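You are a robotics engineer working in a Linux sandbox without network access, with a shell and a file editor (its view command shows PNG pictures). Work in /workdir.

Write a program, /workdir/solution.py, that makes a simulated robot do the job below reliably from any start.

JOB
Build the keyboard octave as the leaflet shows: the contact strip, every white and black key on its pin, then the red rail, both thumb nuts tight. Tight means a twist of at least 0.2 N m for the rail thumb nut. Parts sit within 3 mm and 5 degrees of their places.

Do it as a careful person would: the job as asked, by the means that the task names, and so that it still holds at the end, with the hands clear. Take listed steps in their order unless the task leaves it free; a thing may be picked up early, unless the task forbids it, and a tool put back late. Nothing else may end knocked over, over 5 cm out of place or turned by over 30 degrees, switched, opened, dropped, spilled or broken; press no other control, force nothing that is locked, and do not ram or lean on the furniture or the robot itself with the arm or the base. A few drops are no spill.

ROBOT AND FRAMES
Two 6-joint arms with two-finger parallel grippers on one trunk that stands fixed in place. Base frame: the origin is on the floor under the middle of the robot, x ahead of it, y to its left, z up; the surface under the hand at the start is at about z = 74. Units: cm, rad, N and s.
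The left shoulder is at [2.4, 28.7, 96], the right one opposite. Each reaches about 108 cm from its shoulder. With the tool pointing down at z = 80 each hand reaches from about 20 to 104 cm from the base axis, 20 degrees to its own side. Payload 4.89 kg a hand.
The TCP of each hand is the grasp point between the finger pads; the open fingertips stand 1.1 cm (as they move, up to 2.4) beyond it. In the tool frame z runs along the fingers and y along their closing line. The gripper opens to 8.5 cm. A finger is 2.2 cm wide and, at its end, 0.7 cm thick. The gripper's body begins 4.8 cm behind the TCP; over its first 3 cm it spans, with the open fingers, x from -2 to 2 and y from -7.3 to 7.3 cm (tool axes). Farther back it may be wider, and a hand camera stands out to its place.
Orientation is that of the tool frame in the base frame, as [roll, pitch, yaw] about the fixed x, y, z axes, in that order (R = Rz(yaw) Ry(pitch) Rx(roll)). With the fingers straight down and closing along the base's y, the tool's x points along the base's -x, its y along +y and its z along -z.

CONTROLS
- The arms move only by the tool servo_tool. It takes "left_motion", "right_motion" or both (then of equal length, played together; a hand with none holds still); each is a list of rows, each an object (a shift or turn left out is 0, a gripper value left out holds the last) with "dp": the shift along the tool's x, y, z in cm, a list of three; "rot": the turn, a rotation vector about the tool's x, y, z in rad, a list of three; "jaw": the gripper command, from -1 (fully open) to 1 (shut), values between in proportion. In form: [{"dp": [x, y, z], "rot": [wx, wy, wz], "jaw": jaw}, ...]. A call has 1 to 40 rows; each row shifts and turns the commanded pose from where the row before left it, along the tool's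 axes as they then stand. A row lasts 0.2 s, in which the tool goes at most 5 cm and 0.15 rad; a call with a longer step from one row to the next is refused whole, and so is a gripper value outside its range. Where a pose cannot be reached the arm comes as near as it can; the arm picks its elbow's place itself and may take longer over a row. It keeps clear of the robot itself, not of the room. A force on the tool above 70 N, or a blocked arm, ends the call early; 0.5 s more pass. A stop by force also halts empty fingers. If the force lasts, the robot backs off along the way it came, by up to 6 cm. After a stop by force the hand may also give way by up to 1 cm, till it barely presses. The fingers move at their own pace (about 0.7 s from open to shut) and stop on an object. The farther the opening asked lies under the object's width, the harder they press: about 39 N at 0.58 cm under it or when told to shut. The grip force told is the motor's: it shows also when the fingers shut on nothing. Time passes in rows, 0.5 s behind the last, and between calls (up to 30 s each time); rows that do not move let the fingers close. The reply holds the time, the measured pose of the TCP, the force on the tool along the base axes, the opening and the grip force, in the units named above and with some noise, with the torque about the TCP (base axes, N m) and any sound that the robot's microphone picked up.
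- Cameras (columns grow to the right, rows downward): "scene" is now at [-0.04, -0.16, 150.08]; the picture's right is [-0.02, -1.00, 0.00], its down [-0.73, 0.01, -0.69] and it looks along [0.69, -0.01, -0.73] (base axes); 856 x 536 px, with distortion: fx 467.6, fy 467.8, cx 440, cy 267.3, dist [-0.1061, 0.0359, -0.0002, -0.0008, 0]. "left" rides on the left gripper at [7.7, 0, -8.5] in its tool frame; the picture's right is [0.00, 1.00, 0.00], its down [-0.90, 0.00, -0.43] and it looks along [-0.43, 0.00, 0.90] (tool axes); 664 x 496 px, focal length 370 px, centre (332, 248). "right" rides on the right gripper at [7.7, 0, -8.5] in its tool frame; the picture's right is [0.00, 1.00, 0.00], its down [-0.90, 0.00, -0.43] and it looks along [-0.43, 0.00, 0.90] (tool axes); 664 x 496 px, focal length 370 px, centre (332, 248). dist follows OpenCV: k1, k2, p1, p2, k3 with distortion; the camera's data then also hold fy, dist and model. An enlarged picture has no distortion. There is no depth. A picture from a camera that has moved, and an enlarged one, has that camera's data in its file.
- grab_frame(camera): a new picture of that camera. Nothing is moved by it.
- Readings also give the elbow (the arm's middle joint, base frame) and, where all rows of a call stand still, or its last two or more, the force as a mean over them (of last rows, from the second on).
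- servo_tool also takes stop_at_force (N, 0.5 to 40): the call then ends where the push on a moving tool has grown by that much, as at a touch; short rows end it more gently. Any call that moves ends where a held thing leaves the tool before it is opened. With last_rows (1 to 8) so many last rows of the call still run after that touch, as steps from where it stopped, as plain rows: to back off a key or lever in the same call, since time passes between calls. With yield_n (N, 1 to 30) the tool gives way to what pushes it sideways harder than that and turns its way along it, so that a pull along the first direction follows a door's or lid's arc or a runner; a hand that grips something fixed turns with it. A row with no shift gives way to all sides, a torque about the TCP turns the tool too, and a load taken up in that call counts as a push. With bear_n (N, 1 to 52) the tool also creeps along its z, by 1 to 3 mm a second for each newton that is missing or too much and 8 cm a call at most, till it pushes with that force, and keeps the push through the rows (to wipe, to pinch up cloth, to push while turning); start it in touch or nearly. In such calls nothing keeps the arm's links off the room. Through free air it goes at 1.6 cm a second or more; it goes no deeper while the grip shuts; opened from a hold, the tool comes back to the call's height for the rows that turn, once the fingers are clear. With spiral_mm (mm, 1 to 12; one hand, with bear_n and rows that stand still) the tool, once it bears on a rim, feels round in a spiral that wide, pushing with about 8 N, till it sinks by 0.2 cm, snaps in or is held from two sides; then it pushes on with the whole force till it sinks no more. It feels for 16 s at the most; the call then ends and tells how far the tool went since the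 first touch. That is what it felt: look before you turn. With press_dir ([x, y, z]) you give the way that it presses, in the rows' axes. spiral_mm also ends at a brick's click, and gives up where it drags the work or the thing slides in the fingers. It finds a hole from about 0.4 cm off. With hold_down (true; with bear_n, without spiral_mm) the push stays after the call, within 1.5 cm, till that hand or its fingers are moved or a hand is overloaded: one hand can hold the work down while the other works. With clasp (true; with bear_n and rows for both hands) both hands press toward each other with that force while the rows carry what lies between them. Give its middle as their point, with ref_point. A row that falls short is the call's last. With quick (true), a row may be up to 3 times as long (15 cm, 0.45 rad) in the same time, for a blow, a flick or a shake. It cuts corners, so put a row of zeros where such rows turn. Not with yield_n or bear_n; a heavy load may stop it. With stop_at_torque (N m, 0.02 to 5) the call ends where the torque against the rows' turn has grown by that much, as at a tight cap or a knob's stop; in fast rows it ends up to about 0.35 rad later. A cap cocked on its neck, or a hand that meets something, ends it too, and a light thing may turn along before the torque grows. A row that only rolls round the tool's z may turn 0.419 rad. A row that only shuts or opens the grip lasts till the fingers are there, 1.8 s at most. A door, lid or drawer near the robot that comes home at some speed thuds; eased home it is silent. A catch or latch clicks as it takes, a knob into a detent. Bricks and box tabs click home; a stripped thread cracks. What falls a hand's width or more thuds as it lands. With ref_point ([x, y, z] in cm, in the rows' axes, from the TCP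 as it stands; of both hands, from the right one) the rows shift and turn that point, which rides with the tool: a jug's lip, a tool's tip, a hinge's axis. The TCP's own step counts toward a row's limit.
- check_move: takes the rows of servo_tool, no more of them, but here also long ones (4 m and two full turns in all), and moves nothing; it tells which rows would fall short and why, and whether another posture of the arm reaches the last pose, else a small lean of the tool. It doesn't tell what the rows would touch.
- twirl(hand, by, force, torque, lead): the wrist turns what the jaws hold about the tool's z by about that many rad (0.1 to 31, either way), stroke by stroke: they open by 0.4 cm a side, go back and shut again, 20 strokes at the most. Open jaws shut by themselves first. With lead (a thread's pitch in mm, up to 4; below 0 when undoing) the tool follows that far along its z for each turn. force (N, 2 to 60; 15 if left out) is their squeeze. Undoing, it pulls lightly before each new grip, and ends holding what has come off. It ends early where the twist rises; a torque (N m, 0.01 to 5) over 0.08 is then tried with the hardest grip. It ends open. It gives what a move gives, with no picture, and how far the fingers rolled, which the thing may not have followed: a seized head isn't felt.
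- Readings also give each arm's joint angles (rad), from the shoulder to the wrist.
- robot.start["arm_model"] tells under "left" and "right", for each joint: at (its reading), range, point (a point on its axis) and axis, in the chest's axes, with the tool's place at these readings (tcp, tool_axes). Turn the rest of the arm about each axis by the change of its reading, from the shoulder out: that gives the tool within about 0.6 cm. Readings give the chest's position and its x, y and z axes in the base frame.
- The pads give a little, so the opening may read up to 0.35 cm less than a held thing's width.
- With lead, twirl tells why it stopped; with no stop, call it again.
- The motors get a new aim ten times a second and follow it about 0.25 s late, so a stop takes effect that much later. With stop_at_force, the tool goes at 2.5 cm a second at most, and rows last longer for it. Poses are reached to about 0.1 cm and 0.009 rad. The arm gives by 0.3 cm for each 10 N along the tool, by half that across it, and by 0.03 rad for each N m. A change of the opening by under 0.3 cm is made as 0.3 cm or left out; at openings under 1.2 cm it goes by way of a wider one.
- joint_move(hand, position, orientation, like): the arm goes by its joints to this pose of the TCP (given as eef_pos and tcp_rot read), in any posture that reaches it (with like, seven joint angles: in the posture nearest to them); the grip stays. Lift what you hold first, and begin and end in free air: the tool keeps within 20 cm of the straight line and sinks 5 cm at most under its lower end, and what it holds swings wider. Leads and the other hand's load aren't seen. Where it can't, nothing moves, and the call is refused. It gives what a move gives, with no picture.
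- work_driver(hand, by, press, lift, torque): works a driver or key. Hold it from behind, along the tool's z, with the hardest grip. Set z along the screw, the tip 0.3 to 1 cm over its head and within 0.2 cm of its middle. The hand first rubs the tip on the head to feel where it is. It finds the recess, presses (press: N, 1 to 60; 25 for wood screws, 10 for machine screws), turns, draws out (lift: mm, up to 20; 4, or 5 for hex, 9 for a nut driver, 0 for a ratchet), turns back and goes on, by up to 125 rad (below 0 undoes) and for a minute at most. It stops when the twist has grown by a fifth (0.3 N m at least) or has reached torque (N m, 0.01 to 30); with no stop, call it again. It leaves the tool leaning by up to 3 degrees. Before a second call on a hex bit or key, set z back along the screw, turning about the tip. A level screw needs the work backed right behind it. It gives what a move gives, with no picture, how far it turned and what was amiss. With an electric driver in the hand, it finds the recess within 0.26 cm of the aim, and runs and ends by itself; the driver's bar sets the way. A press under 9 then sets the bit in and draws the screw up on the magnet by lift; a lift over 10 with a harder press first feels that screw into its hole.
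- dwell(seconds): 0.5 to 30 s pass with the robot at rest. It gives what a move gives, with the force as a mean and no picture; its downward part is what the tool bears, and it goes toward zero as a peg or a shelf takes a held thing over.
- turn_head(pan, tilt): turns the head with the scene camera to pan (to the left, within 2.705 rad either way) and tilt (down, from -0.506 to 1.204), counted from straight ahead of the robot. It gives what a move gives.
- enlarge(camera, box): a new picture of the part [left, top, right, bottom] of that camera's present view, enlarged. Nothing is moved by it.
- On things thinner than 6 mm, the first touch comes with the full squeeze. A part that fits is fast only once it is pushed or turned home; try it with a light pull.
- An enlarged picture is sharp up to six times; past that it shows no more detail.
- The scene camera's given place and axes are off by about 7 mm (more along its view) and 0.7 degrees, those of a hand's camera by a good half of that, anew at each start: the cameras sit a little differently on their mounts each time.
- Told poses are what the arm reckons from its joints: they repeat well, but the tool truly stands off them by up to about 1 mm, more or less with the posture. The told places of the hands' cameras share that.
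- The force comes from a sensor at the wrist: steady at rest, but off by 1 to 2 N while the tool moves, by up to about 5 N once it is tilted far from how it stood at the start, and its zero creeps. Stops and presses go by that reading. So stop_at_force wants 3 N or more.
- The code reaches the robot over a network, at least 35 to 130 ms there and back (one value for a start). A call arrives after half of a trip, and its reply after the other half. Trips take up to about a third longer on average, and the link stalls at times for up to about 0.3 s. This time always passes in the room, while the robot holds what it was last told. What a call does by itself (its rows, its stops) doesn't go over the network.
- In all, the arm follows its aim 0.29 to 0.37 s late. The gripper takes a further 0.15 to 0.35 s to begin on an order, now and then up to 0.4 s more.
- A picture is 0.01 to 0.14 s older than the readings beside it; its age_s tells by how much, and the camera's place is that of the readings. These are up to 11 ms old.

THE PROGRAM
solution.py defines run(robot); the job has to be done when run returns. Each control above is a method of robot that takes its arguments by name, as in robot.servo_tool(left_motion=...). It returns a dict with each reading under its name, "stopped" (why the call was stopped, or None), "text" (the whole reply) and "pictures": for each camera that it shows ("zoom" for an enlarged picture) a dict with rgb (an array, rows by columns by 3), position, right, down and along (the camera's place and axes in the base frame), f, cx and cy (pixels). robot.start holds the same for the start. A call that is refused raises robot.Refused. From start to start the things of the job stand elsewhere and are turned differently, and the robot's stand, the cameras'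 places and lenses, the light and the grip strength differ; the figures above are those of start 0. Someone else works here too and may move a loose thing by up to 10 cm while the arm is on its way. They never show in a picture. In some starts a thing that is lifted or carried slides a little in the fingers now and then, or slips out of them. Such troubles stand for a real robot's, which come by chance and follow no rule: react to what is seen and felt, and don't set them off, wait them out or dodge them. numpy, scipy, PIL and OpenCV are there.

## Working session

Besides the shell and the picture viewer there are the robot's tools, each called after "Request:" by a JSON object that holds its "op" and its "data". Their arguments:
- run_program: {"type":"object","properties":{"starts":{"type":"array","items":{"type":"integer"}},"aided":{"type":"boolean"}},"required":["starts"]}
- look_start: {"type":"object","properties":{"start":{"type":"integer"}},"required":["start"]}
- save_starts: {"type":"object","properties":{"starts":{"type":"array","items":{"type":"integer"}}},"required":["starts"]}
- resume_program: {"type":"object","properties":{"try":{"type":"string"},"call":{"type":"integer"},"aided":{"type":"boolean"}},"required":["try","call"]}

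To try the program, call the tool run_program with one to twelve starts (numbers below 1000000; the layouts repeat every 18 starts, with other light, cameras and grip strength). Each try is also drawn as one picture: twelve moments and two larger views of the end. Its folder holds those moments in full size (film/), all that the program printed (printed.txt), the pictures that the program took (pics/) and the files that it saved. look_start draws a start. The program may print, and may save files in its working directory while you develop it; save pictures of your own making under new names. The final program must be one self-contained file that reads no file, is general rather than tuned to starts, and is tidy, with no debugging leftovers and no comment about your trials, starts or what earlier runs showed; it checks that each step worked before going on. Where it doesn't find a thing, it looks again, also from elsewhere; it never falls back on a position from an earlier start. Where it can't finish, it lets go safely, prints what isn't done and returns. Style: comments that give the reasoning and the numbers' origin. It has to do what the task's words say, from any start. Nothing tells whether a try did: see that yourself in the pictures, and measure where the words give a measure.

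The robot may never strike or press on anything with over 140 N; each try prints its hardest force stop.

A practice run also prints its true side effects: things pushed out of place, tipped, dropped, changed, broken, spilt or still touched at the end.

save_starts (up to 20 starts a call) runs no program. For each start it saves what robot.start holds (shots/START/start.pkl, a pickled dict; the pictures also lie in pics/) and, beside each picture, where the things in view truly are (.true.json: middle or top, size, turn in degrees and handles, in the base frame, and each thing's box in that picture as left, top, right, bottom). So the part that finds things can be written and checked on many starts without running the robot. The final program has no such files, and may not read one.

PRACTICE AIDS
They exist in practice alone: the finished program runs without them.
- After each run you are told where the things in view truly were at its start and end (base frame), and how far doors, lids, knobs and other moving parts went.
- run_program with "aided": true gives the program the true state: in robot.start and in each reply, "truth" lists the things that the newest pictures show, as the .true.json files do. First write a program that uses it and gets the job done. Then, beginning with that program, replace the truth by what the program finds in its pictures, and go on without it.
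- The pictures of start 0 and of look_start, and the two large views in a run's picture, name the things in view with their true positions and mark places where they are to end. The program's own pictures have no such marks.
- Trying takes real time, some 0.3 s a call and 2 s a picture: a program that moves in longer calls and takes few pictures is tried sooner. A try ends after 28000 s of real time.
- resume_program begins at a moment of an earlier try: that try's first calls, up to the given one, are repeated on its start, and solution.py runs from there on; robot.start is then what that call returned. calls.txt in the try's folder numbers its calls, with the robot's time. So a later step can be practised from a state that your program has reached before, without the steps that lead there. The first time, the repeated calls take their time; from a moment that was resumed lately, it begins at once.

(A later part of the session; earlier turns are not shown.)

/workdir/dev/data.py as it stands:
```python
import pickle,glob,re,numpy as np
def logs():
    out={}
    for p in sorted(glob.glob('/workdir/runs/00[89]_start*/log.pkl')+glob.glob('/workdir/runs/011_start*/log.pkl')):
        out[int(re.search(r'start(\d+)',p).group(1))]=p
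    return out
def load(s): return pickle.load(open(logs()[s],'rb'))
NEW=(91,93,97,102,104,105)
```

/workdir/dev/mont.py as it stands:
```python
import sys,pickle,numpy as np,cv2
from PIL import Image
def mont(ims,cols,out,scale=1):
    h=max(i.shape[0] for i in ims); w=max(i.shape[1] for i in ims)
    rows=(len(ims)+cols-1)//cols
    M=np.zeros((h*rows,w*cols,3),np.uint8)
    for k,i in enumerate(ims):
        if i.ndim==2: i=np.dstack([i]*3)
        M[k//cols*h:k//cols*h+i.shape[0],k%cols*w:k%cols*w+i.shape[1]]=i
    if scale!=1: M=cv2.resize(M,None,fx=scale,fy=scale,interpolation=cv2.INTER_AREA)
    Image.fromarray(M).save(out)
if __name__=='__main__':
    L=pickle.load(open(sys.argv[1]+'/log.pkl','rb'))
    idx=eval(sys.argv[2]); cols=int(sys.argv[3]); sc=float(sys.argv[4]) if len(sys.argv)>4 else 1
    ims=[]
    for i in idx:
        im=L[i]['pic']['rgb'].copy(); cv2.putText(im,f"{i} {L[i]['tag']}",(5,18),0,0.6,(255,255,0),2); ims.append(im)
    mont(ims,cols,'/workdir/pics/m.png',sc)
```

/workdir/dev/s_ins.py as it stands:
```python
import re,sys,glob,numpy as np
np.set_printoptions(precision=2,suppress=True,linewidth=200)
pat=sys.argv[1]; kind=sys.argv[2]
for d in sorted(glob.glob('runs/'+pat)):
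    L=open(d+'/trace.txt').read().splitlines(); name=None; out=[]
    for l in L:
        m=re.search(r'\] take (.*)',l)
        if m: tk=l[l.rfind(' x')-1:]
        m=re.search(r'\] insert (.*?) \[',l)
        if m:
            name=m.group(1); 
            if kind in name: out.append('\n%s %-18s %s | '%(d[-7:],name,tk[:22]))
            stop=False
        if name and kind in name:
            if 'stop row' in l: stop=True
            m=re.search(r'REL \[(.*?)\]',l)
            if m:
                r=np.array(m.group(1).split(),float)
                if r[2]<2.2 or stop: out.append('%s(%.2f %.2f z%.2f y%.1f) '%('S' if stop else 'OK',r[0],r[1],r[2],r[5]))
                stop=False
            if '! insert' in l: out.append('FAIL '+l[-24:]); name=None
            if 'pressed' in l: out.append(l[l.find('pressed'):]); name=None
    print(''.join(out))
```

```bash
cd /workdir && python dev/s_ins.py '017_*' white | cut -c1-260; python dev/s_ins.py '017_*' strip | cut -c1-260;  python dev/s_ins.py '017_*' rail | cut -c1-260; python dev/s_ins.py '017_*' nut | cut -c1-260
```

```text
start21 white key A        r x1.0 z1.05 lean0.00  | OK(0.02 0.00 z0.06 y-0.1) pressed 0.08
start21 white key E        l x1.0 z1.05 lean0.00  | OK(0.04 -0.03 z0.11 y0.1) pressed 0.09
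start21 white key B        l x1.0 z1.05 lean0.00  | OK(0.01 -0.02 z0.27 y0.2) pressed 0.07
start21 white key G        r x1.0 z1.05 lean0.00  | OK(0.01 -0.01 z0.31 y-0.1) pressed 0.09
start21 white key F        r x1.0 z1.05 lean0.00  | OK(0.00 0.03 z0.94 y-0.3) pressed 0.09
start21 white key D        l x1.0 z1.05 lean0.00  | OK(0.00 0.02 z0.18 y-0.0) pressed 0.09
start21 white key C        l x1.0 z1.05 lean0.00  | OK(-0.04 -0.01 z0.23 y-0.1) pressed 0.10

start26 white key D        r x1.0 z1.05 lean0.00  | OK(-0.05 -0.03 z0.08 y0.1) pressed 0.03
start26 white key E        l x1.0 z1.20 lean0.15  | OK(0.04 -0.02 z0.25 y-0.1) pressed 0.09
start26 white key A        r x1.0 z1.05 lean0.00  | OK(-0.07 -0.02 z-0.01 y-0.2) pressed 0.04
start26 white key B        r x1.0 z1.05 lean0.00  | OK(0.01 -0.03 z0.27 y-0.2) pressed 0.04
start26 white key G        l x-0.6 z1.20 lean0.15 | OK(0.01 0.00 z0.24 y0.4) pressed 0.08
start26 white key F        r x1.0 z1.05 lean0.00  | OK(-0.11 0.06 z0.97 y0.0) pressed 0.04
start26 white key C        l x1.0 z1.05 lean0.00  | OK(-0.13 -0.01 z0.28 y-0.1) pressed 0.10

start33 white key A        l x1.0 z1.05 lean0.00  | OK(0.03 -0.04 z0.07 y-0.2) pressed 0.09
start33 white key E        l x1.0 z1.05 lean0.00  | OK(-0.03 0.03 z0.02 y0.1) pressed 0.06
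start33 white key G        r x1.0 z1.05 lean0.00  | OK(0.02 0.02 z0.17 y0.1) pressed 0.10
start33 white key F        r x-0.6 z1.05 lean0.00 | S(-0.02 -0.04 z1.76 y-0.1) OK(-0.10 0.01 z0.86 y-0.5) pressed 0.12
start33 white key D        l x1.0 z1.05 lean0.00  | OK(-0.09 0.03 z0.33 y0.1) pressed 0.07
start33 white key C        l x1.0 z1.05 lean0.00  | OK(0.06 0.00 z0.36 y0.1) pressed 0.08
start33 white key B        r x1.0 z1.05 lean0.00  | OK(0.02 -0.00 z0.19 y-0.2) pressed 0.09

start50 white key B        r x1.0 z1.05 lean0.00  | OK(-0.03 0.04 z0.04 y-0.4) pressed 0.04
start50 white key A        r x1.0 z1.05 lean0.00  | OK(-0.12 -0.01 z0.35 y-0.0) pressed 0.04
start50 white key E        l x1.0 z1.05 lean0.00  | OK(-0.01 0.03 z0.07 y0.0) pressed 0.06
start50 white key G        r x1.0 z1.05 lean0.00  | OK(-0.04 -0.04 z0.29 y-0.5) pressed 0.04
start50 white key D        l x1.0 z1.05 lean0.00  | OK(-0.08 -0.00 z0.31 y-0.2) pressed 0.05
start50 white key F        r x-0.6 z1.05 lean0.00 | OK(-0.04 0.04 z1.01 y0.3) pressed 0.07
start50 white key C        l x1.0 z1.05 lean0.00  | OK(-0.00 0.03 z0.30 y0.2) pressed 0.05

start55 white key E        l x1.0 z1.05 lean0.00  | OK(0.03 -0.02 z0.05 y-0.4) pressed 0.06
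start55 white key B        l x1.0 z1.05 lean0.00  | OK(0.06 0.02 z0.08 y0.0) pressed 0.05
start55 white key A        l x1.0 z1.05 lean0.00  | OK(0.02 0.00 z0.23 y0.2) pressed 0.06
start55 white key D        l x1.0 z1.05 lean0.00  | OK(0.02 0.04 z0.19 y0.1) pressed 0.05
start55 white key F        l x1.0 z1.05 lean0.00  | OK(-0.12 -0.04 z0.94 y0.1) pressed 0.09
start55 white key C        l x1.0 z1.05 lean0.00  | OK(0.01 0.00 z0.11 y0.1) pressed 0.07
start55 white key G        l x1.0 z1.05 lean0.00  | S(0.00 -0.01 z1.78 y-0.1) OK(0.01 0.01 z0.29 y-0.1) pressed 0.05

start59 white key E        l x1.0 z1.05 lean0.00  | OK(0.04 -0.05 z0.06 y-0.0) pressed 0.00
start59 white key A        l x1.0 z1.05 lean0.00  | OK(-0.02 0.08 z0.07 y-0.2) pressed 0.00
start59 white key B        l x1.0 z1.05 lean0.00  | OK(-0.02 -0.06 z0.36 y0.3) pressed 0.02
start59 white key G        l x1.0 z1.05 lean0.00  | OK(-0.01 -0.01 z0.31 y-0.3) pressed 0.03
start59 white key D        l x1.0 z1.05 lean0.00  | OK(0.03 -0.06 z0.29 y0.1) pressed -0.00
start59 white key F        l x1.0 z1.20 lean0.15  | OK(0.05 0.03 z0.93 y0.1) pressed 0.02
start59 white key C        l x1.0 z1.05 lean0.00  | OK(0.01 0.04 z0.27 y0.0) pressed 0.01

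start21 contact strip      l x0.0 z-0.10 lean0.00 | OK(0.02 0.01 z0.44 y-0.1) pressed 0.54

start26 contact strip      l x0.0 z0.22 lean0.30  | OK(-0.05 -0.07 z0.28 y-0.3) pressed 0.48

start33 contact strip      l x0.0 z-0.10 lean0.00 | OK(-0.07 0.03 z0.36 y-0.2) pressed 0.56

start50 contact strip      l x0.0 z0.06 lean0.15  | OK(-0.02 0.10 z0.48 y-0.0) pressed 0.49

start55 contact strip      l x0.0 z-0.10 lean0.00 | OK(-0.00 0.01 z0.30 y-0.0) pressed 0.55

start59 contact strip      l x0.0 z-0.10 lean0.00 | OK(-0.00 0.02 z0.38 y-0.1) pressed 0.47

start21 rail               l x0.0 z0.15 lean0.00  | OK(0.05 -0.02 z0.93 y-0.1) pressed 0.07

start26 rail               l x0.4 z0.86 lean-0.75 | OK(0.02 0.06 z0.05 y0.0) pressed 0.08

start33 rail               l x0.0 z0.15 lean0.00  | OK(0.06 -0.02 z0.92 y0.1) pressed 0.09

start50 rail               l x0.2 z0.73 lean-0.60 | OK(0.03 0.03 z0.05 y0.0) pressed 0.05

start55 rail               l x0.0 z0.15 lean0.00  | OK(-0.08 -0.03 z1.00 y0.1) pressed 0.05

start59 rail               l x-0.0 z0.46 lean0.30 | OK(0.05 -0.10 z0.54 y-0.1) pressed 0.01

start21 right thumb nut    r x0.0 z0.20 lean0.00  | S(-0.07 0.02 z0.56 y0.0) pressed 0.69
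start21 left thumb nut     l x0.0 z0.49 lean0.30  | S(-0.18 -0.04 z1.13 y0.1) OK(-0.04 -0.04 z2.15 y0.1) S(-0.09 -0.01 z0.66 y0.0) pressed 0.56

start26 right thumb nut    r x0.0 z0.20 lean0.00  | S(0.06 0.03 z0.58 y-0.2) pressed 0.66
start26 left thumb nut     r x0.0 z0.49 lean0.30  | S(-0.13 -0.02 z0.67 y-0.0) pressed 0.49

start33 right thumb nut    r x0.0 z0.36 lean0.15  | S(-0.04 0.02 z0.57 y-0.4) pressed 0.68
start33 left thumb nut     l x0.0 z0.36 lean0.15  | S(-0.07 -0.03 z1.15 y0.1) OK(-0.07 -0.02 z2.14 y-0.0) S(-0.04 -0.04 z1.16 y-0.1) S(-0.05 0.08 z1.28 y0.6) OK(-0.03 0.09 z2.07 y0.6) S(-0.02 -0.10 z1.29 y0.0) OK(0.02 -0.10 z2.07 y-0.0) S(0.06 0.02 z1.28 y0.2)

start50 right thumb nut    r x0.0 z0.36 lean0.15  | S(0.06 -0.00 z1.36 y-0.3) OK(0.03 0.00 z2.11 y-0.2) S(-0.03 -0.02 z1.36 y-0.0) OK(0.02 -0.02 z2.11 y0.1) S(0.00 0.09 z1.34 y0.1) OK(0.00 0.07 z2.10 y-0.0) S(0.02 -0.02 z1.32 y0.1) OK(0.00 -0.03 z2.09 y-0.0) S
start50 left thumb nut     r x-0.0 z0.71 lean0.45 | FAIL  is now the measured one
start50 left thumb nut     l x0.0 z0.49 lean0.21  | S(0.04 -0.03 z1.13 y-0.3) FAIL hand does not look right

start55 right thumb nut    r x0.0 z0.36 lean0.15  | S(0.03 0.01 z0.59 y-0.1) pressed 0.73
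start55 left thumb nut     l x0.0 z0.20 lean0.00  | FAIL  is now the measured one
start55 left thumb nut     l x0.0 z0.20 lean0.00  | S(-0.12 -0.04 z0.94 y0.1) OK(-0.13 -0.04 z2.13 y0.0) OK(0.02 0.00 z0.09 y0.2) pressed 0.05
start55 left thumb nut     l x-0.0 z0.51 lean-0.1 | OK(-0.01 -0.01 z0.08 y0.2) pressed 0.04
start55 left thumb nut     l x0.0 z0.51 lean0.00  | OK(0.02 0.01 z0.09 y-0.4) pressed 0.02
start55 left thumb nut     l x0.0 z0.51 lean0.00  | S(0.05 0.02 z0.11 y-0.0) pressed -0.00
start55 left thumb nut     l x0.0 z0.64 lean0.21  | OK(-0.00 -0.03 z0.02 y0.0) pressed -0.04
start55 left thumb nut     l x-0.0 z0.64 lean-0.2 | OK(0.00 -0.03 z0.01 y-0.3) pressed -0.03
start55 left thumb nut     l x0.0 z0.64 lean0.21  | OK(0.02 0.04 z0.11 y-0.4) pressed -0.05
start55 left thumb nut     l x-0.0 z0.51 lean-0.1 | OK(0.05 0.05 z-0.07 y-0.1) pressed 0.05
start55 left thumb nut     l x-0.0 z0.64 lean-0.2 | OK(0.03 0.05 z0.06 y-0.1) pressed -0.03

start59 right thumb nut    r x0.0 z0.49 lean0.30  | S(-0.09 -0.01 z0.59 y-0.2) pressed 0.47
start59 left thumb nut     l x0.0 z0.49 lean0.30  | S(-0.08 -0.02 z0.57 y-0.2) pressed 0.48
```

```bash
cd /workdir && n=$(grep -n "take thumb nut" runs/017_start55/trace.txt | head -1 | cut -d: -f1); sed -n "$n,+75p" runs/017_start55/trace.txt | cut -c1-250
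```

```text
[640 1138] take thumb nut0 [ 76.01 -20.65  75.64] h2 r0 p0 r x0.0 z0.36 lean0.15 fl0 sl0.00 pl0.60 w2.48
[645 1150]   took: refit [ 0.01  0.01  0.    0.   -0.03 -2.21] open 2.59 off [-0.04 -0.06  0.03 -0.04  0.14 -0.05] true rail thumb n [76.0, -20.6, 75.8] yaw-90.0 tilt0
[646 1151] insert right thumb nut [  6.5  -10.     3.75]
[649 1154]   load [ 0.04 -0.06  0.02  0.   -0.57  0.  ] ev [0.97 1.   0.91 0.92] REL [-0.01  0.23  3.42 -0.09 -0.85  0.11] ch [81.08 13.86] -0.2 open 2.57 [87.4, 4.2, 83.6] yaw-80.0 tilt0
[651 1159]    stop row 11 (right hand): the force on the tool changed by as much as [87.25, 3.83, 82.6] [1.6, 0.4, 1.8]
[652 1161]    stop row 5 (right hand): the force on the tool changed by as much as  [87.24, 3.83, 82.6] [1.7, 0.6, 2.3]
[654 1161]   load [-0.04 -0.04  0.02 -0.02 -0.27  0.  ] ev [1.   1.   0.85 0.93] REL [ 0.03  0.01  0.59  0.3   0.24 -0.1 ] ch [80.97 13.8 ] -0.1 open 2.51 [87.5, 3.9, 80.7] yaw-77.0 tilt0
[658 1168]    stop row 10 (right hand): the force on the tool changed by as much as [87.19, 3.83, 83.92] [1.8, 0.4, 1.2]
[659 1169]   pressed 0.73
[659 1169] state saved; filled 15
[659 1169] take thumb nut0 [ 68.99 -20.62  75.64] h0 r0 p0 l x0.0 z0.20 lean0.00 fl0 sl0.00 pl0.60 w2.48
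[664 1183]   took: refit [-0.05  0.09  0.    0.   -0.03  2.07] open 2.59 off [-0.   -0.02 -0.1  -0.09  0.14 -0.01] true rail thumb n [69.0, -20.5, 75.8] yaw-90.0 tilt0
[665 1184] insert left thumb nut [ 6.5  10.    3.75]
[666 1186]    stop row 7 (left hand): the held thing left the tool; the commanded p [76.04, -3.51, 82.34] [-0.7, -0.3, -0.2]
[666 1186]   ! go the left arm did not arrive: stopped in row 7 (left hand): the held thing left the tool; the commanded pose is now the measured one
[666 1186]   ! insert the left arm did not arrive: stopped in row 7 (left hand): the held thing left the tool; the commanded pose is now the measured one
[666 1186] recover
[671 1193]   chassis [80.97 13.8 ]
[671 1193] state saved; filled 15
[671 1193] survey thumb nut
[673 1198] inspect thumb nut [76.03 -3.54] -> []
[679 1208] inspect thumb nut [93.01  3.95] -> []
[684 1218] inspect thumb nut [ 73.01 -12.55] -> [('thumb nut0 [ 73.79 -12.59  75.65] h-2 r0 p-0', 'true rail thumb n [73.8, -12.5, 75.7] yaw89.0 tilt180')]
[684 1218]  missing [0, 0, 0, 0, 0] mat [79.01 13.95 75.  ]
[684 1218] state saved; filled 15
[684 1218] take thumb nut0 [ 73.79 -12.59  75.65] h-2 r0 p-0 l x0.0 z0.20 lean0.00 fl0 sl0.00 pl0.60 w2.48
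[689 1230]   took: refit [-0.25  0.12 -0.    0.01 -0.01 -2.34] open 2.59 off [-0.07  0.01 -0.   -0.01 -0.1  -0.01] true rail thumb n [73.8, -12.5, 75.7] yaw89.0 tilt180
[690 1231] insert left thumb nut [ 6.5  10.    3.75]
[693 1236]   load [ 0.08  0.02 -0.38  0.01 -1.24 -0.  ] ev [0.96 1.   0.98 0.9 ] REL [ 0.18 -0.09  2.87 -0.19 -1.12  0.04] ch [80.88 13.95] 0.0 open 2.59 7.6, 23.8, 83.3] yaw93.0 tilt180
[695 1241]    stop row 11 (left hand): the force on the tool changed by as much as  [87.31, 23.9, 83.14] [-0.5, -0.2, 0.1]
[696 1242]    stop row 6 (left hand): the force on the tool changed by as much as w [87.3, 23.91, 83.14] [-0.3, -0.1, 0.3]
[698 1242]   load [ 0.    0.   -0.3   0.01 -0.8   0.  ] ev [0.99 1.   0.98 0.93] REL [-0.12 -0.04  0.94 -0.19  0.4   0.1 ] ch [80.87 13.95] -0.0 open 2.59 7.4, 23.9, 81.3] yaw93.0 tilt179
[701 1244]   load [ 0.02  0.02 -0.31  0.03 -0.98 -0.  ] ev [0.99 0.98 0.97 0.92] REL [-0.13 -0.04  2.13 -0.17  0.21  0.03] ch [80.89 13.95] 0.1 open 2.59 7.4, 23.9, 82.5] yaw93.0 tilt179
[705 1249]   load [ 0.06 -0.05 -0.28  0.02 -1.03 -0.  ] ev [0.92 1.   0.94 0.92] REL [ 0.02  0.    0.09  0.34 -0.35  0.23] ch [80.9  13.89] -0.1 open 2.59 7.5, 23.9, 80.4] yaw93.0 tilt179
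[709 1257]    stop row 13 (left hand): the force on the tool changed by as much as  [87.37, 23.95, 83.08] [-0.7, -0.2, 0.8]
[710 1258]   pressed 0.05
[710 1258] recover
[715 1265]   chassis [80.9  13.89]
[715 1265] state saved; filled 15
[715 1265] survey thumb nut
[719 1272] inspect thumb nut [87.44 23.87] -> [('thumb nut0 [87.41 23.93 79.71] h-1 r-1 p4', 'true rail thumb n [87.5, 23.9, 80.1] yaw93.0 tilt180')]
[719 1272]  missing [0, 0, 0, 0, 0] mat [79.01 13.95 75.  ]
[719 1272] state saved; filled 15
[719 1272] take thumb nut0 [87.41 23.93 79.71] h-1 r-1 p4 l x-0.0 z0.51 lean-0.15 fl0 sl0.00 pl0.60 w2.48
[723 1294]   took: refit [ 0.01 -0.01  0.    0.    0.   -2.7 ] open 2.57 off [-0.07  0.    0.07  0.09  0.27  0.46] true rail thumb n [87.5, 23.9, 80.1] yaw94.0 tilt180
[724 1295] insert left thumb nut [ 6.5  10.    3.75]
[727 1298]   load [ 0.01 -0.05  0.04  0.02  0.28  0.  ] ev [1.   0.78 0.95 0.91] REL [-0.01  0.02  3.37 -0.17 -0.18  0.25] ch [80.98 13.91] -0.1 open 2.57 5, 23.9, 83.8] yaw-173.0 tilt176
[731 1304]   load [-0.05 -0.05  0.06  0.02  0.7   0.  ] ev [0.96 0.95 0.92 0.93] REL [-0.01 -0.01  0.08 -0.02  0.33  0.21] ch [80.97 13.91] -0.2 open 2.57 5, 23.9, 80.4] yaw-173.0 tilt176
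[735 1312]    stop row 13 (left hand): the force on the tool changed by as much as  [87.44, 24.22, 83.18] [-0.6, -0.4, 0.1]
[736 1313]   pressed 0.04
[736 1313] recover
[741 1319]   chassis [80.97 13.91]
[741 1319] state saved; filled 15
[741 1319] survey thumb nut
[745 1327] inspect thumb nut [87.49 23.88] -> [('thumb nut0 [87.43 23.96 79.71] h-2 r-2 p4', 'true rail thumb n [87.5, 23.9, 80.1] yaw-169.0 tilt180')]
[745 1327]  missing [0, 0, 0, 0, 0] mat [79.01 13.95 75.  ]
[745 1327] state saved; filled 15
[745 1327] take thumb nut0 [87.43 23.96 79.71] h-2 r-2 p4 l x-0.0 z0.51 lean-0.15 fl0 sl0.00 pl0.60 w2.48
[749 1352]   took: refit [ 0.01 -0.04  0.    0.   -0.    1.15] open 2.57 off [ 0.03  0.01 -0.04  0.46  0.2  -0.08] true rail thumb n [87.5, 23.9, 80.1] yaw-169.0 tilt180
[750 1354]    stop row 3 (left hand): the held thing left the tool; the commanded p [87.59, 24.02, 84.89] [-0.3, -0.3, -0.8]
[750 1354] recover
[755 1360]   chassis [80.97 13.91]
[755 1360] state saved; filled 15
[755 1360] survey thumb nut
[759 1368] inspect thumb nut [87.38 23.92] -> [('thumb nut0 [87.54 23.92 79.66] h-3 r-1 p3', 'true rail thumb n [87.6, 23.9, 80.1] yaw-167.0 tilt180')]
[759 1368]  missing [0, 0, 0, 0, 0] mat [79.01 13.95 75.  ]
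[759 1368] state saved; filled 15
[759 1368] take thumb nut0 [87.54 23.92 79.66] h-3 r-1 p3 l x0.0 z0.51 lean0.00 fl0 sl0.00 pl0.60 w2.48
[763 1397]   took: refit [ 0.03  0.05  0.    0.04 -0.01 -2.55] open 2.40 off [-0.06  0.01  0.05 -0.06  0.14  0.1 ] true rail thumb n [87.6, 24.0, 80.1] yaw-162.0 tilt179
[764 1398] insert left thumb nut [ 6.5  10.    3.75]
[767 1402]   load [-0.   -0.01  0.02  1.41  0.09 -0.  ] ev [0.98 1.   0.97 0.9 ] REL [ 0.01 -0.02  3.42  0.41 -1.64  0.02] ch [80.9  13.94] -0.1 open 2.40 .4, 23.9, 83.9] yaw113.0 tilt178
[771 1407]   load [ 0.05 -0.04  0.04  1.48  0.09 -0.  ] ev [0.96 1.   0.96 0.92] REL [ 0.02  0.01  0.09 -0.11 -0.23 -0.38] ch [80.92 13.9 ] -0.1 open 2.40 .5, 23.9, 80.5] yaw113.0 tilt178
[775 1415]    stop row 13 (left hand): the force on the tool changed by as much as  [87.18, 23.9, 83.15] [-0.7, 0.1, 0.8]
[776 1416]   pressed 0.02
[776 1416] recover
[781 1424]   chassis [80.92 13.9 ]
```

```bash
cd /workdir && n=$(grep -n "take thumb nut" runs/017_start50/trace.txt | head -1 | cut -d: -f1); sed -n "$n,+95p" runs/017_start50/trace.txt | cut -c1-250
```

```text
[801 1475] take thumb nut0 [ 80.86 -35.59  75.72] h1 r0 p0 r x0.0 z0.36 lean0.15 fl0 sl0.00 pl0.60 w2.48
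[806 1487]   took: refit [ 0.06  0.05  0.    0.   -0.02 -1.89] open 2.60 off [-0.02 -0.01  0.07  0.01  0.13 -0.14] true rail thumb n [81.0, -35.5, 75.8] yaw-90.0 tilt0
[807 1488] insert right thumb nut [  6.5  -10.     3.75]
[810 1492]   load [-0.31 -0.02  0.22 -0.05  0.53  0.01] ev [1.   0.97 0.91 0.93] REL [-0.12  0.06  3.57  0.15  0.53  0.2 ] ch [85.81 -1.12] 0.3 open 2.60 2.6, -11.0, 83.5] yaw-89.0 tilt0
[812 1496]    stop row 9 (right hand): the force on the tool changed by as much as  [92.41, -11.06, 83.27] [1.2, -0.3, 0.8]
[814 1496]   load [-0.31 -0.03  0.21  0.01  1.48  0.01] ev [0.99 1.   0.89 0.96] REL [ 0.06 -0.    1.36 -0.08  0.57 -0.26] ch [85.83 -1.14] 0.3 open 2.60 2.8, -11.1, 81.3] yaw-89.0 tilt1
[817 1498]   load [-0.32  0.    0.2  -0.02  1.55  0.01] ev [1.   0.97 0.9  0.95] REL [ 0.03  0.    2.11 -0.1   1.15 -0.25] ch [85.81 -1.1 ] 0.3 open 2.60 2.7, -11.1, 82.1] yaw-89.0 tilt0
[819 1502]    stop row 9 (right hand): the force on the tool changed by as much as  [92.29, -11.09, 83.29] [0.5, -0.1, 1.5]
[821 1502]   load [-0.31 -0.    0.19  0.01  1.86  0.  ] ev [1.   1.   0.91 0.95] REL [-0.03 -0.02  1.36 -0.08  0.15 -0.02] ch [85.83 -1.12] 0.4 open 2.60 2.7, -11.1, 81.3] yaw-89.0 tilt2
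[824 1504]   load [-0.26 -0.02  0.18 -0.02  1.26  0.01] ev [0.98 1.   0.9  0.96] REL [ 0.02 -0.02  2.11 -0.11 -0.45  0.05] ch [85.83 -1.11] 0.3 open 2.60 2.7, -11.1, 82.1] yaw-89.0 tilt2
[826 1508]    stop row 9 (right hand): the force on the tool changed by as much as  [92.28, -10.98, 83.28] [0.1, 0.0, 1.7]
[828 1508]   load [-0.25  0.01  0.18  0.01  1.42 -0.  ] ev [1.   1.   0.92 0.95] REL [ 0.    0.09  1.34 -0.08  0.22  0.06] ch [85.84 -1.09] 0.3 open 2.60 2.7, -11.0, 81.3] yaw-89.0 tilt1
[831 1510]   load [-0.24 -0.01  0.17 -0.    1.16  0.  ] ev [1.   1.   0.9  0.95] REL [ 0.    0.07  2.1  -0.09 -0.04 -0.04] ch [85.83 -1.12] 0.4 open 2.60 2.7, -11.0, 82.1] yaw-89.0 tilt1
[833 1514]    stop row 9 (right hand): the force on the tool changed by as much as  [92.28, -11.08, 83.28] [0.6, 0.7, 1.7]
[835 1514]   load [-0.26 -0.01  0.17 -0.    1.25  0.  ] ev [1.   1.   0.91 0.95] REL [ 0.02 -0.02  1.32 -0.09  0.06  0.12] ch [85.82 -1.1 ] 0.2 open 2.60 2.7, -11.1, 81.3] yaw-89.0 tilt1
[838 1516]   load [-0.23  0.    0.15 -0.    1.21  0.  ] ev [0.98 1.   0.93 0.95] REL [ 0.   -0.03  2.09  0.37  0.01 -0.03] ch [85.84 -1.11] 0.4 open 2.60 2.7, -11.1, 82.1] yaw-89.0 tilt1
[840 1520]    stop row 9 (right hand): the force on the tool changed by as much as  [92.38, -11.1, 83.27] [-0.2, -0.1, 1.8]
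[842 1520]   load [-0.21 -0.01  0.15 -0.01  1.47  0.  ] ev [0.99 1.   0.89 0.96] REL [ 0.14 -0.05  1.3  -0.1   0.28 -0.04] ch [85.82 -1.11] 0.4 open 2.60 2.8, -11.1, 81.3] yaw-89.0 tilt1
[845 1522]   load [-0.21  0.01  0.15 -0.02  1.07  0.01] ev [1.   1.   0.93 0.96] REL [ 0.19 -0.05  2.11 -0.11 -0.13  0.02] ch [85.81 -1.09] 0.3 open 2.60 2.8, -11.1, 82.1] yaw-89.0 tilt1
[847 1526]    stop row 10 (right hand): the force on the tool changed by as much as [92.08, -11.06, 82.67] [1.0, -0.2, 1.0]
[848 1528]    stop row 5 (right hand): the force on the tool changed by as much as  [92.08, -11.06, 82.67] [1.4, 0.2, 1.6]
[850 1528]   load [-0.23 -0.03  0.13 -0.01  1.85  0.  ] ev [1.   1.   0.88 0.96] REL [-0.13  0.01  0.68 -0.1   0.66  0.16] ch [85.81 -1.12] 0.2 open 2.60 2.5, -11.1, 80.7] yaw-89.0 tilt0
[854 1535]    stop row 9 (right hand): the force on the tool changed by as much as  [92.19, -11.07, 83.9] [0.5, 0.0, 1.5]
[855 1536]   pressed 0.56
[855 1536] state saved; filled 15
[855 1536] take thumb nut0 [ 73.85 -35.57  75.72] h-1 r0 p-0 r x-0.0 z0.71 lean0.45 fl0 sl0.00 pl0.60 w2.48
[859 1545]   took: refit [ 0.02  0.02  0.    0.   -0.04 -2.39] open 2.60 off [-0.02  0.02  0.03 -0.11 -0.18 -0.06] true rail thumb n [74.0, -35.5, 75.7] yaw-90.0 tilt0
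[860 1546] insert left thumb nut [ 6.5  10.    3.75]
[861 1548]    stop row 6 (right hand): the held thing left the tool; the commanded  [79.04, -20.4, 82.49] [0.9, -0.5, 1.3]
[861 1548]   ! go the right arm did not arrive: stopped in row 6 (right hand): the held thing left the tool; the commanded pose is now the measured one
[861 1548]   ! insert the right arm did not arrive: stopped in row 6 (right hand): the held thing left the tool; the commanded pose is now the measured one
[861 1548] recover
[866 1555]   chassis [85.81 -1.12]
[866 1555] state saved; filled 15
[866 1555] survey thumb nut
[870 1563] inspect thumb nut [ 80.08 -20.45] -> [('thumb nut0 [ 77.14 -25.1   75.79] h-1 r0 p5', 'true rail thumb n [77.2, -25.1, 76.3] yaw-155.0 tilt90')]
[870 1563]  missing [0, 0, 0, 0, 0] mat [83.94 -1.1  75.08]
[870 1563] state saved; filled 15
[870 1563] take thumb nut0 [ 77.14 -25.1   75.79] h-1 r0 p5 l x0.0 z0.49 lean0.30 fl0 sl0.00 pl0.60 w2.48
[873 1571]   ! take a thumb nut is not where it was
[873 1571]   took: refit [ 0.26  0.27 -0.    0.    0.01 -2.39] open 3.67 off [ 0.33 -0.41 -5.02 -0.98  0.01 -2.18] true rail thumb n [77.2, -25.1, 76.3] yaw-155.0 tilt90
[873 1571] recover
[879 1580]   chassis [85.81 -1.12]
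[879 1580] state saved; filled 15
[879 1580] survey thumb nut
[883 1588] inspect thumb nut [ 77.4  -24.83] -> [('thumb nut0 [ 77.22 -24.99  75.77] h1 r0 p3', 'true rail thumb n [77.2, -25.1, 76.3] yaw-155.0 tilt90')]
[883 1588]  missing [0, 0, 0, 0, 0] mat [83.94 -1.1  75.08]
[883 1588] state saved; filled 15
[883 1588] take thumb nut0 [ 77.22 -24.99  75.77] h1 r0 p3 l x0.0 z0.49 lean0.30 fl0 sl0.00 pl0.60 w2.48
[886 1596]   ! take a thumb nut is not where it was
[886 1596]   took: refit [ 0.27  0.16 -0.   -0.    0.01  1.56] open 3.67 off [ 0.63 -0.23 -5.08  0.27  0.04  1.99] true rail thumb n [77.2, -25.1, 76.3] yaw-155.0 tilt90
[886 1596] recover
[892 1605]   chassis [85.81 -1.12]
[892 1605] state saved; filled 15
[892 1605] survey thumb nut
[896 1612] inspect thumb nut [ 77.48 -24.82] -> [('thumb nut0 [ 77.22 -25.02  75.73] h-2 r0 p-0', 'true rail thumb n [77.2, -25.1, 76.3] yaw-155.0 tilt90')]
[896 1612]  missing [0, 0, 0, 0, 0] mat [83.94 -1.1  75.08]
[896 1612] state saved; filled 15
[896 1612] take thumb nut0 [ 77.22 -25.02  75.73] h-2 r0 p-0 l x0.0 z0.49 lean0.21 fl1 sl0.00 pl0.60 w2.48
[901 1625]   took: refit [ 0.21 -0.39  0.    0.   -0.    1.25] open 2.60 off [ 0.02 -0.07 -0.03  0.06 -0.17 -0.48] true rail thumb n [77.1, -25.2, 76.3] yaw-153.0 tilt89
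[902 1626] insert left thumb nut [ 6.5  10.    3.75]
[905 1630]   load [-0.19  0.25 -0.1  -0.21  0.25 -0.  ] ev [0.7  0.55 0.89 0.95] REL [-0.09  0.3   3.18  0.14  0.42  0.14] ch [86.03 -1.11] -0.1 open 2.60 92.4, 9.2, 83.9] yaw162.0 tilt90
[907 1635]    stop row 10 (left hand): the force on the tool changed by as much as  [92.51, 9.21, 83.4] [0.8, 0.5, -0.1]
[909 1635]   ! measure_load the thumb nut in the hand does not look right
[909 1635]   load [-0.19  0.25 -0.1  -0.21  0.25 -0.  ] ev [0.58 0.74 0.96 0.94] REL [ 0.04 -0.03  1.13  0.03 -0.03 -0.27] ch [86.03 -1.09] -0.0 open 2.60 92.5, 8.9, 81.9] yaw161.0 tilt90
[909 1635]   ! insert the thumb nut in the hand does not look right
[909 1635] recover
[914 1645]   chassis [86.03 -1.09]
[914 1645] put_down left
[916 1656]    stop row 19 (left hand): the force on the tool changed by as much as  [73.72, 1.04, 77.85] [1.6, 0.2, 0.9]
[918 1659] state saved; filled 15
[918 1659] survey thumb nut
[922 1666] inspect thumb nut [73.99  0.83] -> []
[928 1676] inspect thumb nut [ 98.44 -11.85] -> []
[933 1686] inspect thumb nut [73.44  0.65] -> []
[933 1686] SWEEP
[952 1712] inspect thumb nut [97.19 -7.1 ] -> []
[956 1715] inspect thumb nut [ 94.44 -15.1 ] -> []
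[960 1719] inspect thumb nut [ 94.19 -10.6 ] -> []
[964 1723] inspect thumb nut [ 97.19 -14.35] -> []
[964 1723]   ! survey a thumb nut is nowhere to be seen
[964 1723]  missing [0, 0, 0, 0, 1] mat [83.94 -1.1  75.08]
[964 1723] recover
[968 1729]   chassis [86.03 -1.09]
[968 1729] state saved; filled 15
[968 1729] survey thumb nut
[973 1737] inspect thumb nut [ 98.44 -11.85] -> []
[978 1747] inspect thumb nut [73.44  0.65] -> []
[978 1747] SWEEP
[997 1774] inspect thumb nut [96.94 -7.1 ] -> []
[1001 1777] inspect thumb nut [ 97.19 -14.6 ] -> []
[1005 1781] inspect thumb nut [ 94.19 -10.6 ] -> []
[1009 1785] inspect thumb nut [ 94.44 -15.1 ] -> []
[1009 1785]   ! survey a thumb nut is nowhere to be seen
[1009 1785]  missing [0, 0, 0, 0, 1] mat [83.94 -1.1  75.08]
[1009 1785] recover
```

```bash
cd /workdir && cat dev/rp.py dev/lib.py dev/two.py; ls runs/017_start55 | head -20; ls runs/017_start55/pics | wc -l; grep -n "insert black key G" -A22 runs/017_start55/trace.txt | cut -c1-200 | sed -n 60,110p
```

```text
# replay helpers: views of a run by call number
import json,os
class Run:
    def __init__(s,name):
        s.d=d=name if '/' in name else '/workdir/runs/'+name
        s.calls=pickle.load(open(d+'/calls.pkl','rb'))
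        files=[f for f in sorted(glob.glob(d+'/pics/*.png'),key=lambda f:int(os.path.basename(f).split('_')[0])) if not os.path.basename(f).startswith('000')]
        shots=[c for c in s.calls if c[1] in('grab_frame','enlarge')]
        files=files[-len(shots):]
        s.file={c[0]:f for c,f in zip(shots,files)}; s.cam={c[0]:c[2]['camera'] for c in shots}
    def state(s,n=None):
        fs=sorted(glob.glob(s.d+'/state*.pkl'),key=lambda f:int(f.split('state')[-1][:-4])); fs=[f for f in fs if n is None or int(f.split('state')[-1][:-4])<=n] or fs[:1]
        return pickle.load(open(fs[-1],'rb'))
    def bench(s,n=None):
        d=s.state(n); B=Bench(Body(CHASSIS,d['chassis']),Body(MAT,d['mat']))
        B.loose=[Part(STEPS[f].shapes[k],p,STEPS[f]) for p,f,k in d['loose']]; B.filled=[SEATS[i] for i in d['filled']]
        return B
    def reading(s,n): return [c[3] for c in s.calls if c[0]<=n and 'left_eef_pos' in c[3]][-1]
    def pose(s,n,h):
        r=s.reading(n); return rigid(r[h+'_eef_pos'],Rotation.from_euler('xyz',r[h+'_tcp_rot']).as_rotvec()),r[h+'_grip_width']
    def view(s,n,mount=None):
        f=s.file[n]; p=json.load(open(f[:-4]+'.json')); p['rgb']=cv2.imread(f)[...,::-1].copy(); h=s.cam[n]
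        if mount is None:
            d=s.state(n); mount=Body(None,d['head'] if h=='scene' else d['mounts'][h=='right'])
        hands=[hand_at(*s.pose(n,a)) for a in('left','right')] if h=='scene' else [hand_at(s.pose(n,h)[0],s.pose(n,h)[1]+.05,False)]
        v=View(p,mount,hands); v.rgb=p['rgb']; return v
import sys,glob,time
sys.path.insert(0,'/workdir/dev')
for f in sorted(glob.glob('/workdir/src/[1-9]*.py')): exec(compile(open(f).read(),f,'exec'))
from data import *
from mont import mont
np.set_printoptions(precision=3,suppress=True,linewidth=150)
def mkview(e,mount=None):
    hands=[hand_at(e['pose'],e['opening'],False)] if e.get('pose') is not None else []
    v=View(e['pic'],mount or Body(None,np.eye(4)),hands); v.rgb=e['pic']['rgb']; return v
def draw(v,bodies,scale=1.0,others=(),crop=None,hand=False,text=None):
    rgb=getattr(v,'rgb',None)
    if rgb is None: rgb=np.clip(np.exp(v.image)-25,0,255)
    im=cv2.resize((255*(rgb/255.)**.75).astype(np.uint8),None,fx=scale,fy=scale,interpolation=cv2.INTER_CUBIC)
    def dots(uv,col):
        for u in uv:
            if abs(u).max()<5000: cv2.circle(im,tuple((((u+.5)*scale-.5)*16).astype(int)),13,col,-1,cv2.LINE_AA,4)
    for l in outlines([v],bodies,others):
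        off,w=l.offsets(2); ok=(w>0)&(abs(off)<1.2)
        dots(l.pixels[ok],(0,255,0)); dots(l.pixels[~ok],(255,0,0))
    if hand:
        for h in v.hands: dots(v.project(carry(h.pose,h.shape.points)),(255,255,0))
    if crop is not None:
        c=((v.project(bodies[0].middle)+.5)*scale).astype(int); im=np.pad(im,((crop,crop),(crop,crop),(0,0)))
        c=np.clip(c,0,np.array(im.shape[1::-1])-2*crop); im=im[c[1]:c[1]+2*crop,c[0]:c[0]+2*crop].copy()
    if text: cv2.putText(im,text,(4,16),0,.5,(255,255,0),1,cv2.LINE_AA)
    return im
def chassis_true(L):
    t=[t for t in L[0]['truth'] if 'strip' in t['name']][0]['centre']
    return np.array([t[0]-4,t[1]-25.5,75.65])
exec(open('/workdir/dev/rp.py').read())
exec(open('/workdir/dev/lib.py').read())
DEG=np.array([1,1,1,57.3,57.3,57.3]); _R={}
def getrun(s):
    if s not in _R:
        R=_R[s]=Run(s); R.H={h['n']:h for h in pickle.load(open(R.d+'/held.pkl','rb'))}
    return _R[s]
def scene(run,n):
    R=getrun(run); h=R.H[n]; seat=SEATS[h['seat']]
    work=Body(built_shape(tuple(SEATS[i] for i in h['filled'])),h['ch0']); part=Part(seat.shape,h['before'],seat.family)
    V=[R.view(n-1),R.view(n)]; ev=[]
    for i,v in enumerate(V):
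        seen=Body(work.shape,work.pose); snap([v],seen,level_motions(seen.pose,.6,.6,.02),[part]); fit([v],{seen:(.3,.3,.3,.003,.003,.01)},[part],(4,3,2,2,1.5)); ev.append(evidence([v],seen,[part])[1]); seen=seen.pose
        if i==0: work.pose=rigid((*seen[:2,3],work.pose[2,3]),(0,0,heading(seen)))
        v.mount=Body(None,inv(v.told)@work.pose@inv(seen)@v.pose)
    return h,V,work,part,ev
calls.pkl
calls.txt
film
film.png
held.pkl
pics
printed.txt
solution.py
state028.pkl
state095.pkl
state112.pkl
state129.pkl
state146.pkl
state163.pkl
state180.pkl
state197.pkl
state214.pkl
state233.pkl
state237.pkl
state262.pkl
624
174-[398 690]   load [-0.03  0.03 -0.04 -0.24  0.16  0.16] ev [1.   1.   0.91 0.92] REL [0.02 0.04 2.61 0.48 0.04 0.29] ch [80.99 13.96] 0.1 open 1.11 83.5, 10.4, 80.7] yaw-90.0 tilt1
175-[400 694]    stop row 9 (left hand): the force on the tool changed by as much as w [83.49, 10.46, 82.03] [-0.5, -0.2, -0.2]
176-[402 694]   load [-0.03 -0.01 -0.03 -0.61  0.33  0.13] ev [1.   1.   0.88 0.93] REL [ 0.01  0.05  1.76 -0.4   0.62 -0.2 ] ch [80.98 13.94] 0.1 open 1.11 83.5, 10.4, 79.9] yaw-90.0 tilt0
177-[405 696]   load [-0.05 -0.01 -0.03 -0.49  0.25  0.11] ev [0.95 0.99 0.93 0.92] REL [ 0.01  0.07  2.54 -0.28  0.53 -0.24] ch [80.98 13.94] 0.1 open 1.11 83.5, 10.5, 80.7] yaw-90.0 tilt0
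178-[407 700]    stop row 8 (left hand): the force on the tool changed by as much as w [83.43, 10.29, 82.07] [0.2, 0.0, 0.5]
179-[409 700]   load [-0.03  0.03 -0.03 -0.55  0.22  0.1 ] ev [0.96 0.96 0.9  0.94] REL [-0.05 -0.1   1.81 -0.46  0.45  0.17] ch [80.97 13.96] 0.1 open 1.11 83.4, 10.3, 80.0] yaw-90.0 tilt0
180-[412 701]   load [-0.02  0.02 -0.02 -0.38  0.27  0.07] ev [0.98 1.   0.93 0.93] REL [-0.02 -0.07  2.59 -0.29 -0.01  0.19] ch [80.99 13.94] 0.1 open 1.11 83.5, 10.3, 80.7] yaw-90.0 tilt1
181-[414 706]    stop row 9 (left hand): the force on the tool changed by as much as w [83.51, 10.41, 81.63] [-0.9, 0.1, 0.5]
182-[416 706]   load [-0.12  0.    0.01 -0.4   0.38  0.14] ev [0.99 1.   0.9  0.93] REL [-0.02  0.03  1.4   0.32  0.09  0.2 ] ch [80.97 13.96] 0.2 open 1.11 83.5, 10.4, 79.5] yaw-90.0 tilt1
183-[419 708]   load [-0.05  0.   -0.02 -0.45  0.26  0.11] ev [0.97 1.   0.92 0.94] REL [ 0.14  0.13  2.51  0.16 -0.03  0.19] ch [80.97 13.93] 0.1 open 1.11 83.6, 10.5, 80.6] yaw-90.0 tilt1
184-[421 712]    stop row 8 (left hand): the force on the tool changed by as much as w [83.4, 10.32, 82.12] [-0.6, -0.1, 1.5]
185-[423 712]   load [-0.13  0.06  0.01  0.12  0.43  0.11] ev [0.98 1.   0.96 0.92] REL [-0.13 -0.    1.89  0.84  0.2  -0.32] ch [80.96 13.96] 0.1 open 1.11 83.4, 10.3, 80.0] yaw-90.0 tilt1
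186-[424 714]   ! insert the black key G sharp does not go onto its pins
187-[424 714] recover
188-[429 722]   chassis [80.96 13.96]
189-[429 722] put_down left
--
198:[444 759] insert black key G sharp [ 2.45 -3.54  1.  ]
199-[447 762]   load [-0.09  0.07  0.01 -0.1  -0.36  0.52] ev [0.76 0.97 0.98 0.94] REL [-0.06  0.08  3.81 -0.31 -0.64  0.61] ch [80.95 13.96] 0.1 open 1.16 83.4, 10.4, 82.0] yaw-90.0 tilt2
200-[447 762]   ! insert the black key G sharp has slid too far in the fingers
201-[447 762] recover
202-[452 770]   chassis [80.95 13.96]
203-[452 770] put_down left
204-[454 781]    stop row 18 (left hand): the force on the tool changed by as much as  [71.1, -0.2, 78.64] [-1.4, -0.3, 0.6]
205-[456 784] state saved; filled 9
206-[456 784] survey black key
207-[461 793] inspect black key [70.99 -0.12] -> [('black key0 [71.07 -0.37 76.45] h-0 r0 p-0', 'true loose black  [71.0, -0.2, 76.5] yaw-90.0 tilt0')]
208-[461 793]  missing [0, 0, 0, 0, 0] mat [79.01 13.95 75.  ]
209-[461 793] state saved; filled 9
210-[461 793] take black key0 [71.07 -0.37 76.45] h-0 r0 p-0 l x0.0 z1.25 lean0.00 fl0 sl0.00 pl0.60 w1.10
211-[466 807]   took: refit [-0.06  0.13 -0.    0.01  0.07  0.15] open 1.11 off [-0.04  0.02  0.    0.21 -0.07  0.22] true loose black  [71.0, -0.3, 76.6] yaw-90.0 tilt0
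212:[467 808] insert black key G sharp [ 2.45 -3.54  1.  ]
213-[470 811]   load [-0.06  0.02  0.01 -0.39  0.6  -0.05] ev [0.98 1.   0.97 0.94] REL [-0.06  0.05  3.8  -0.3   0.48  0.04] ch [80.97 13.95] 0.1 open 1.11 83.4, 10.4, 82.0] yaw-90.0 tilt0
214-[470 811]   ! insert the black key G sharp has slid too far in the fingers
215-[470 811] recover
216-[475 820]   chassis [80.97 13.95]
217-[475 820] put_down left
218-[477 831]    stop row 17 (left hand): the force on the tool changed by as much as  [71.06, -2.14, 78.68] [-0.5, 0.2, 0.2]
219-[479 834] state saved; filled 9
220-[479 834] survey black key
221-[484 843] inspect black key [71.05 -2.09] -> [('black key0 [71.12 -2.27 76.45] h0 r0 p-0', 'true loose black  [71.1, -2.2, 76.5] yaw-90.0 tilt0')]
222-[484 843]  missing [0, 0, 0, 0, 0] mat [79.01 13.95 75.  ]
223-[484 843] state saved; filled 9
224-[484 843] take black key0 [71.12 -2.27 76.45] h0 r0 p-0 l x0.0 z1.25 lean0.00 fl0 sl0.00 pl0.60 w1.10
225-[489 857]   took: refit [-0.06  0.15 -0.    0.    0.14  0.24] open 1.16 off [-0.02 -0.02  0.01  0.43  0.15  0.18] true loose black  [71.1, -2.2, 76.6] yaw-90.0 tilt1
226:[490 858] insert black key G sharp [ 2.45 -3.54  1.  ]
227-[493 861]   load [-0.05  0.03 -0.    0.29  0.16  0.02] ev [0.99 1.   0.96 0.93] REL [-0.04  0.07  3.88  0.38  0.05 -0.  ] ch [80.97 13.98] 0.1 open 1.16 83.4, 10.4, 82.0] yaw-90.0 tilt2
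228-[497 866]   load [-0.07 -0.01  0.01  0.05  0.37  0.13] ev [1.   0.97 0.96 0.95] REL [ 0.03 -0.06  1.07 -0.38  0.25  0.11] ch [80.98 13.93] 0.1 open 1.16 83.5, 10.4, 79.2] yaw-90.0 tilt1
229-[501 873]    stop row 12 (left hand): the force on the tool changed by as much as  [83.48, 10.43, 81.93] [-0.4, -0.7, 0.7]
230-[502 874]   pressed 0.07
231-[502 874] state saved; filled 10
```

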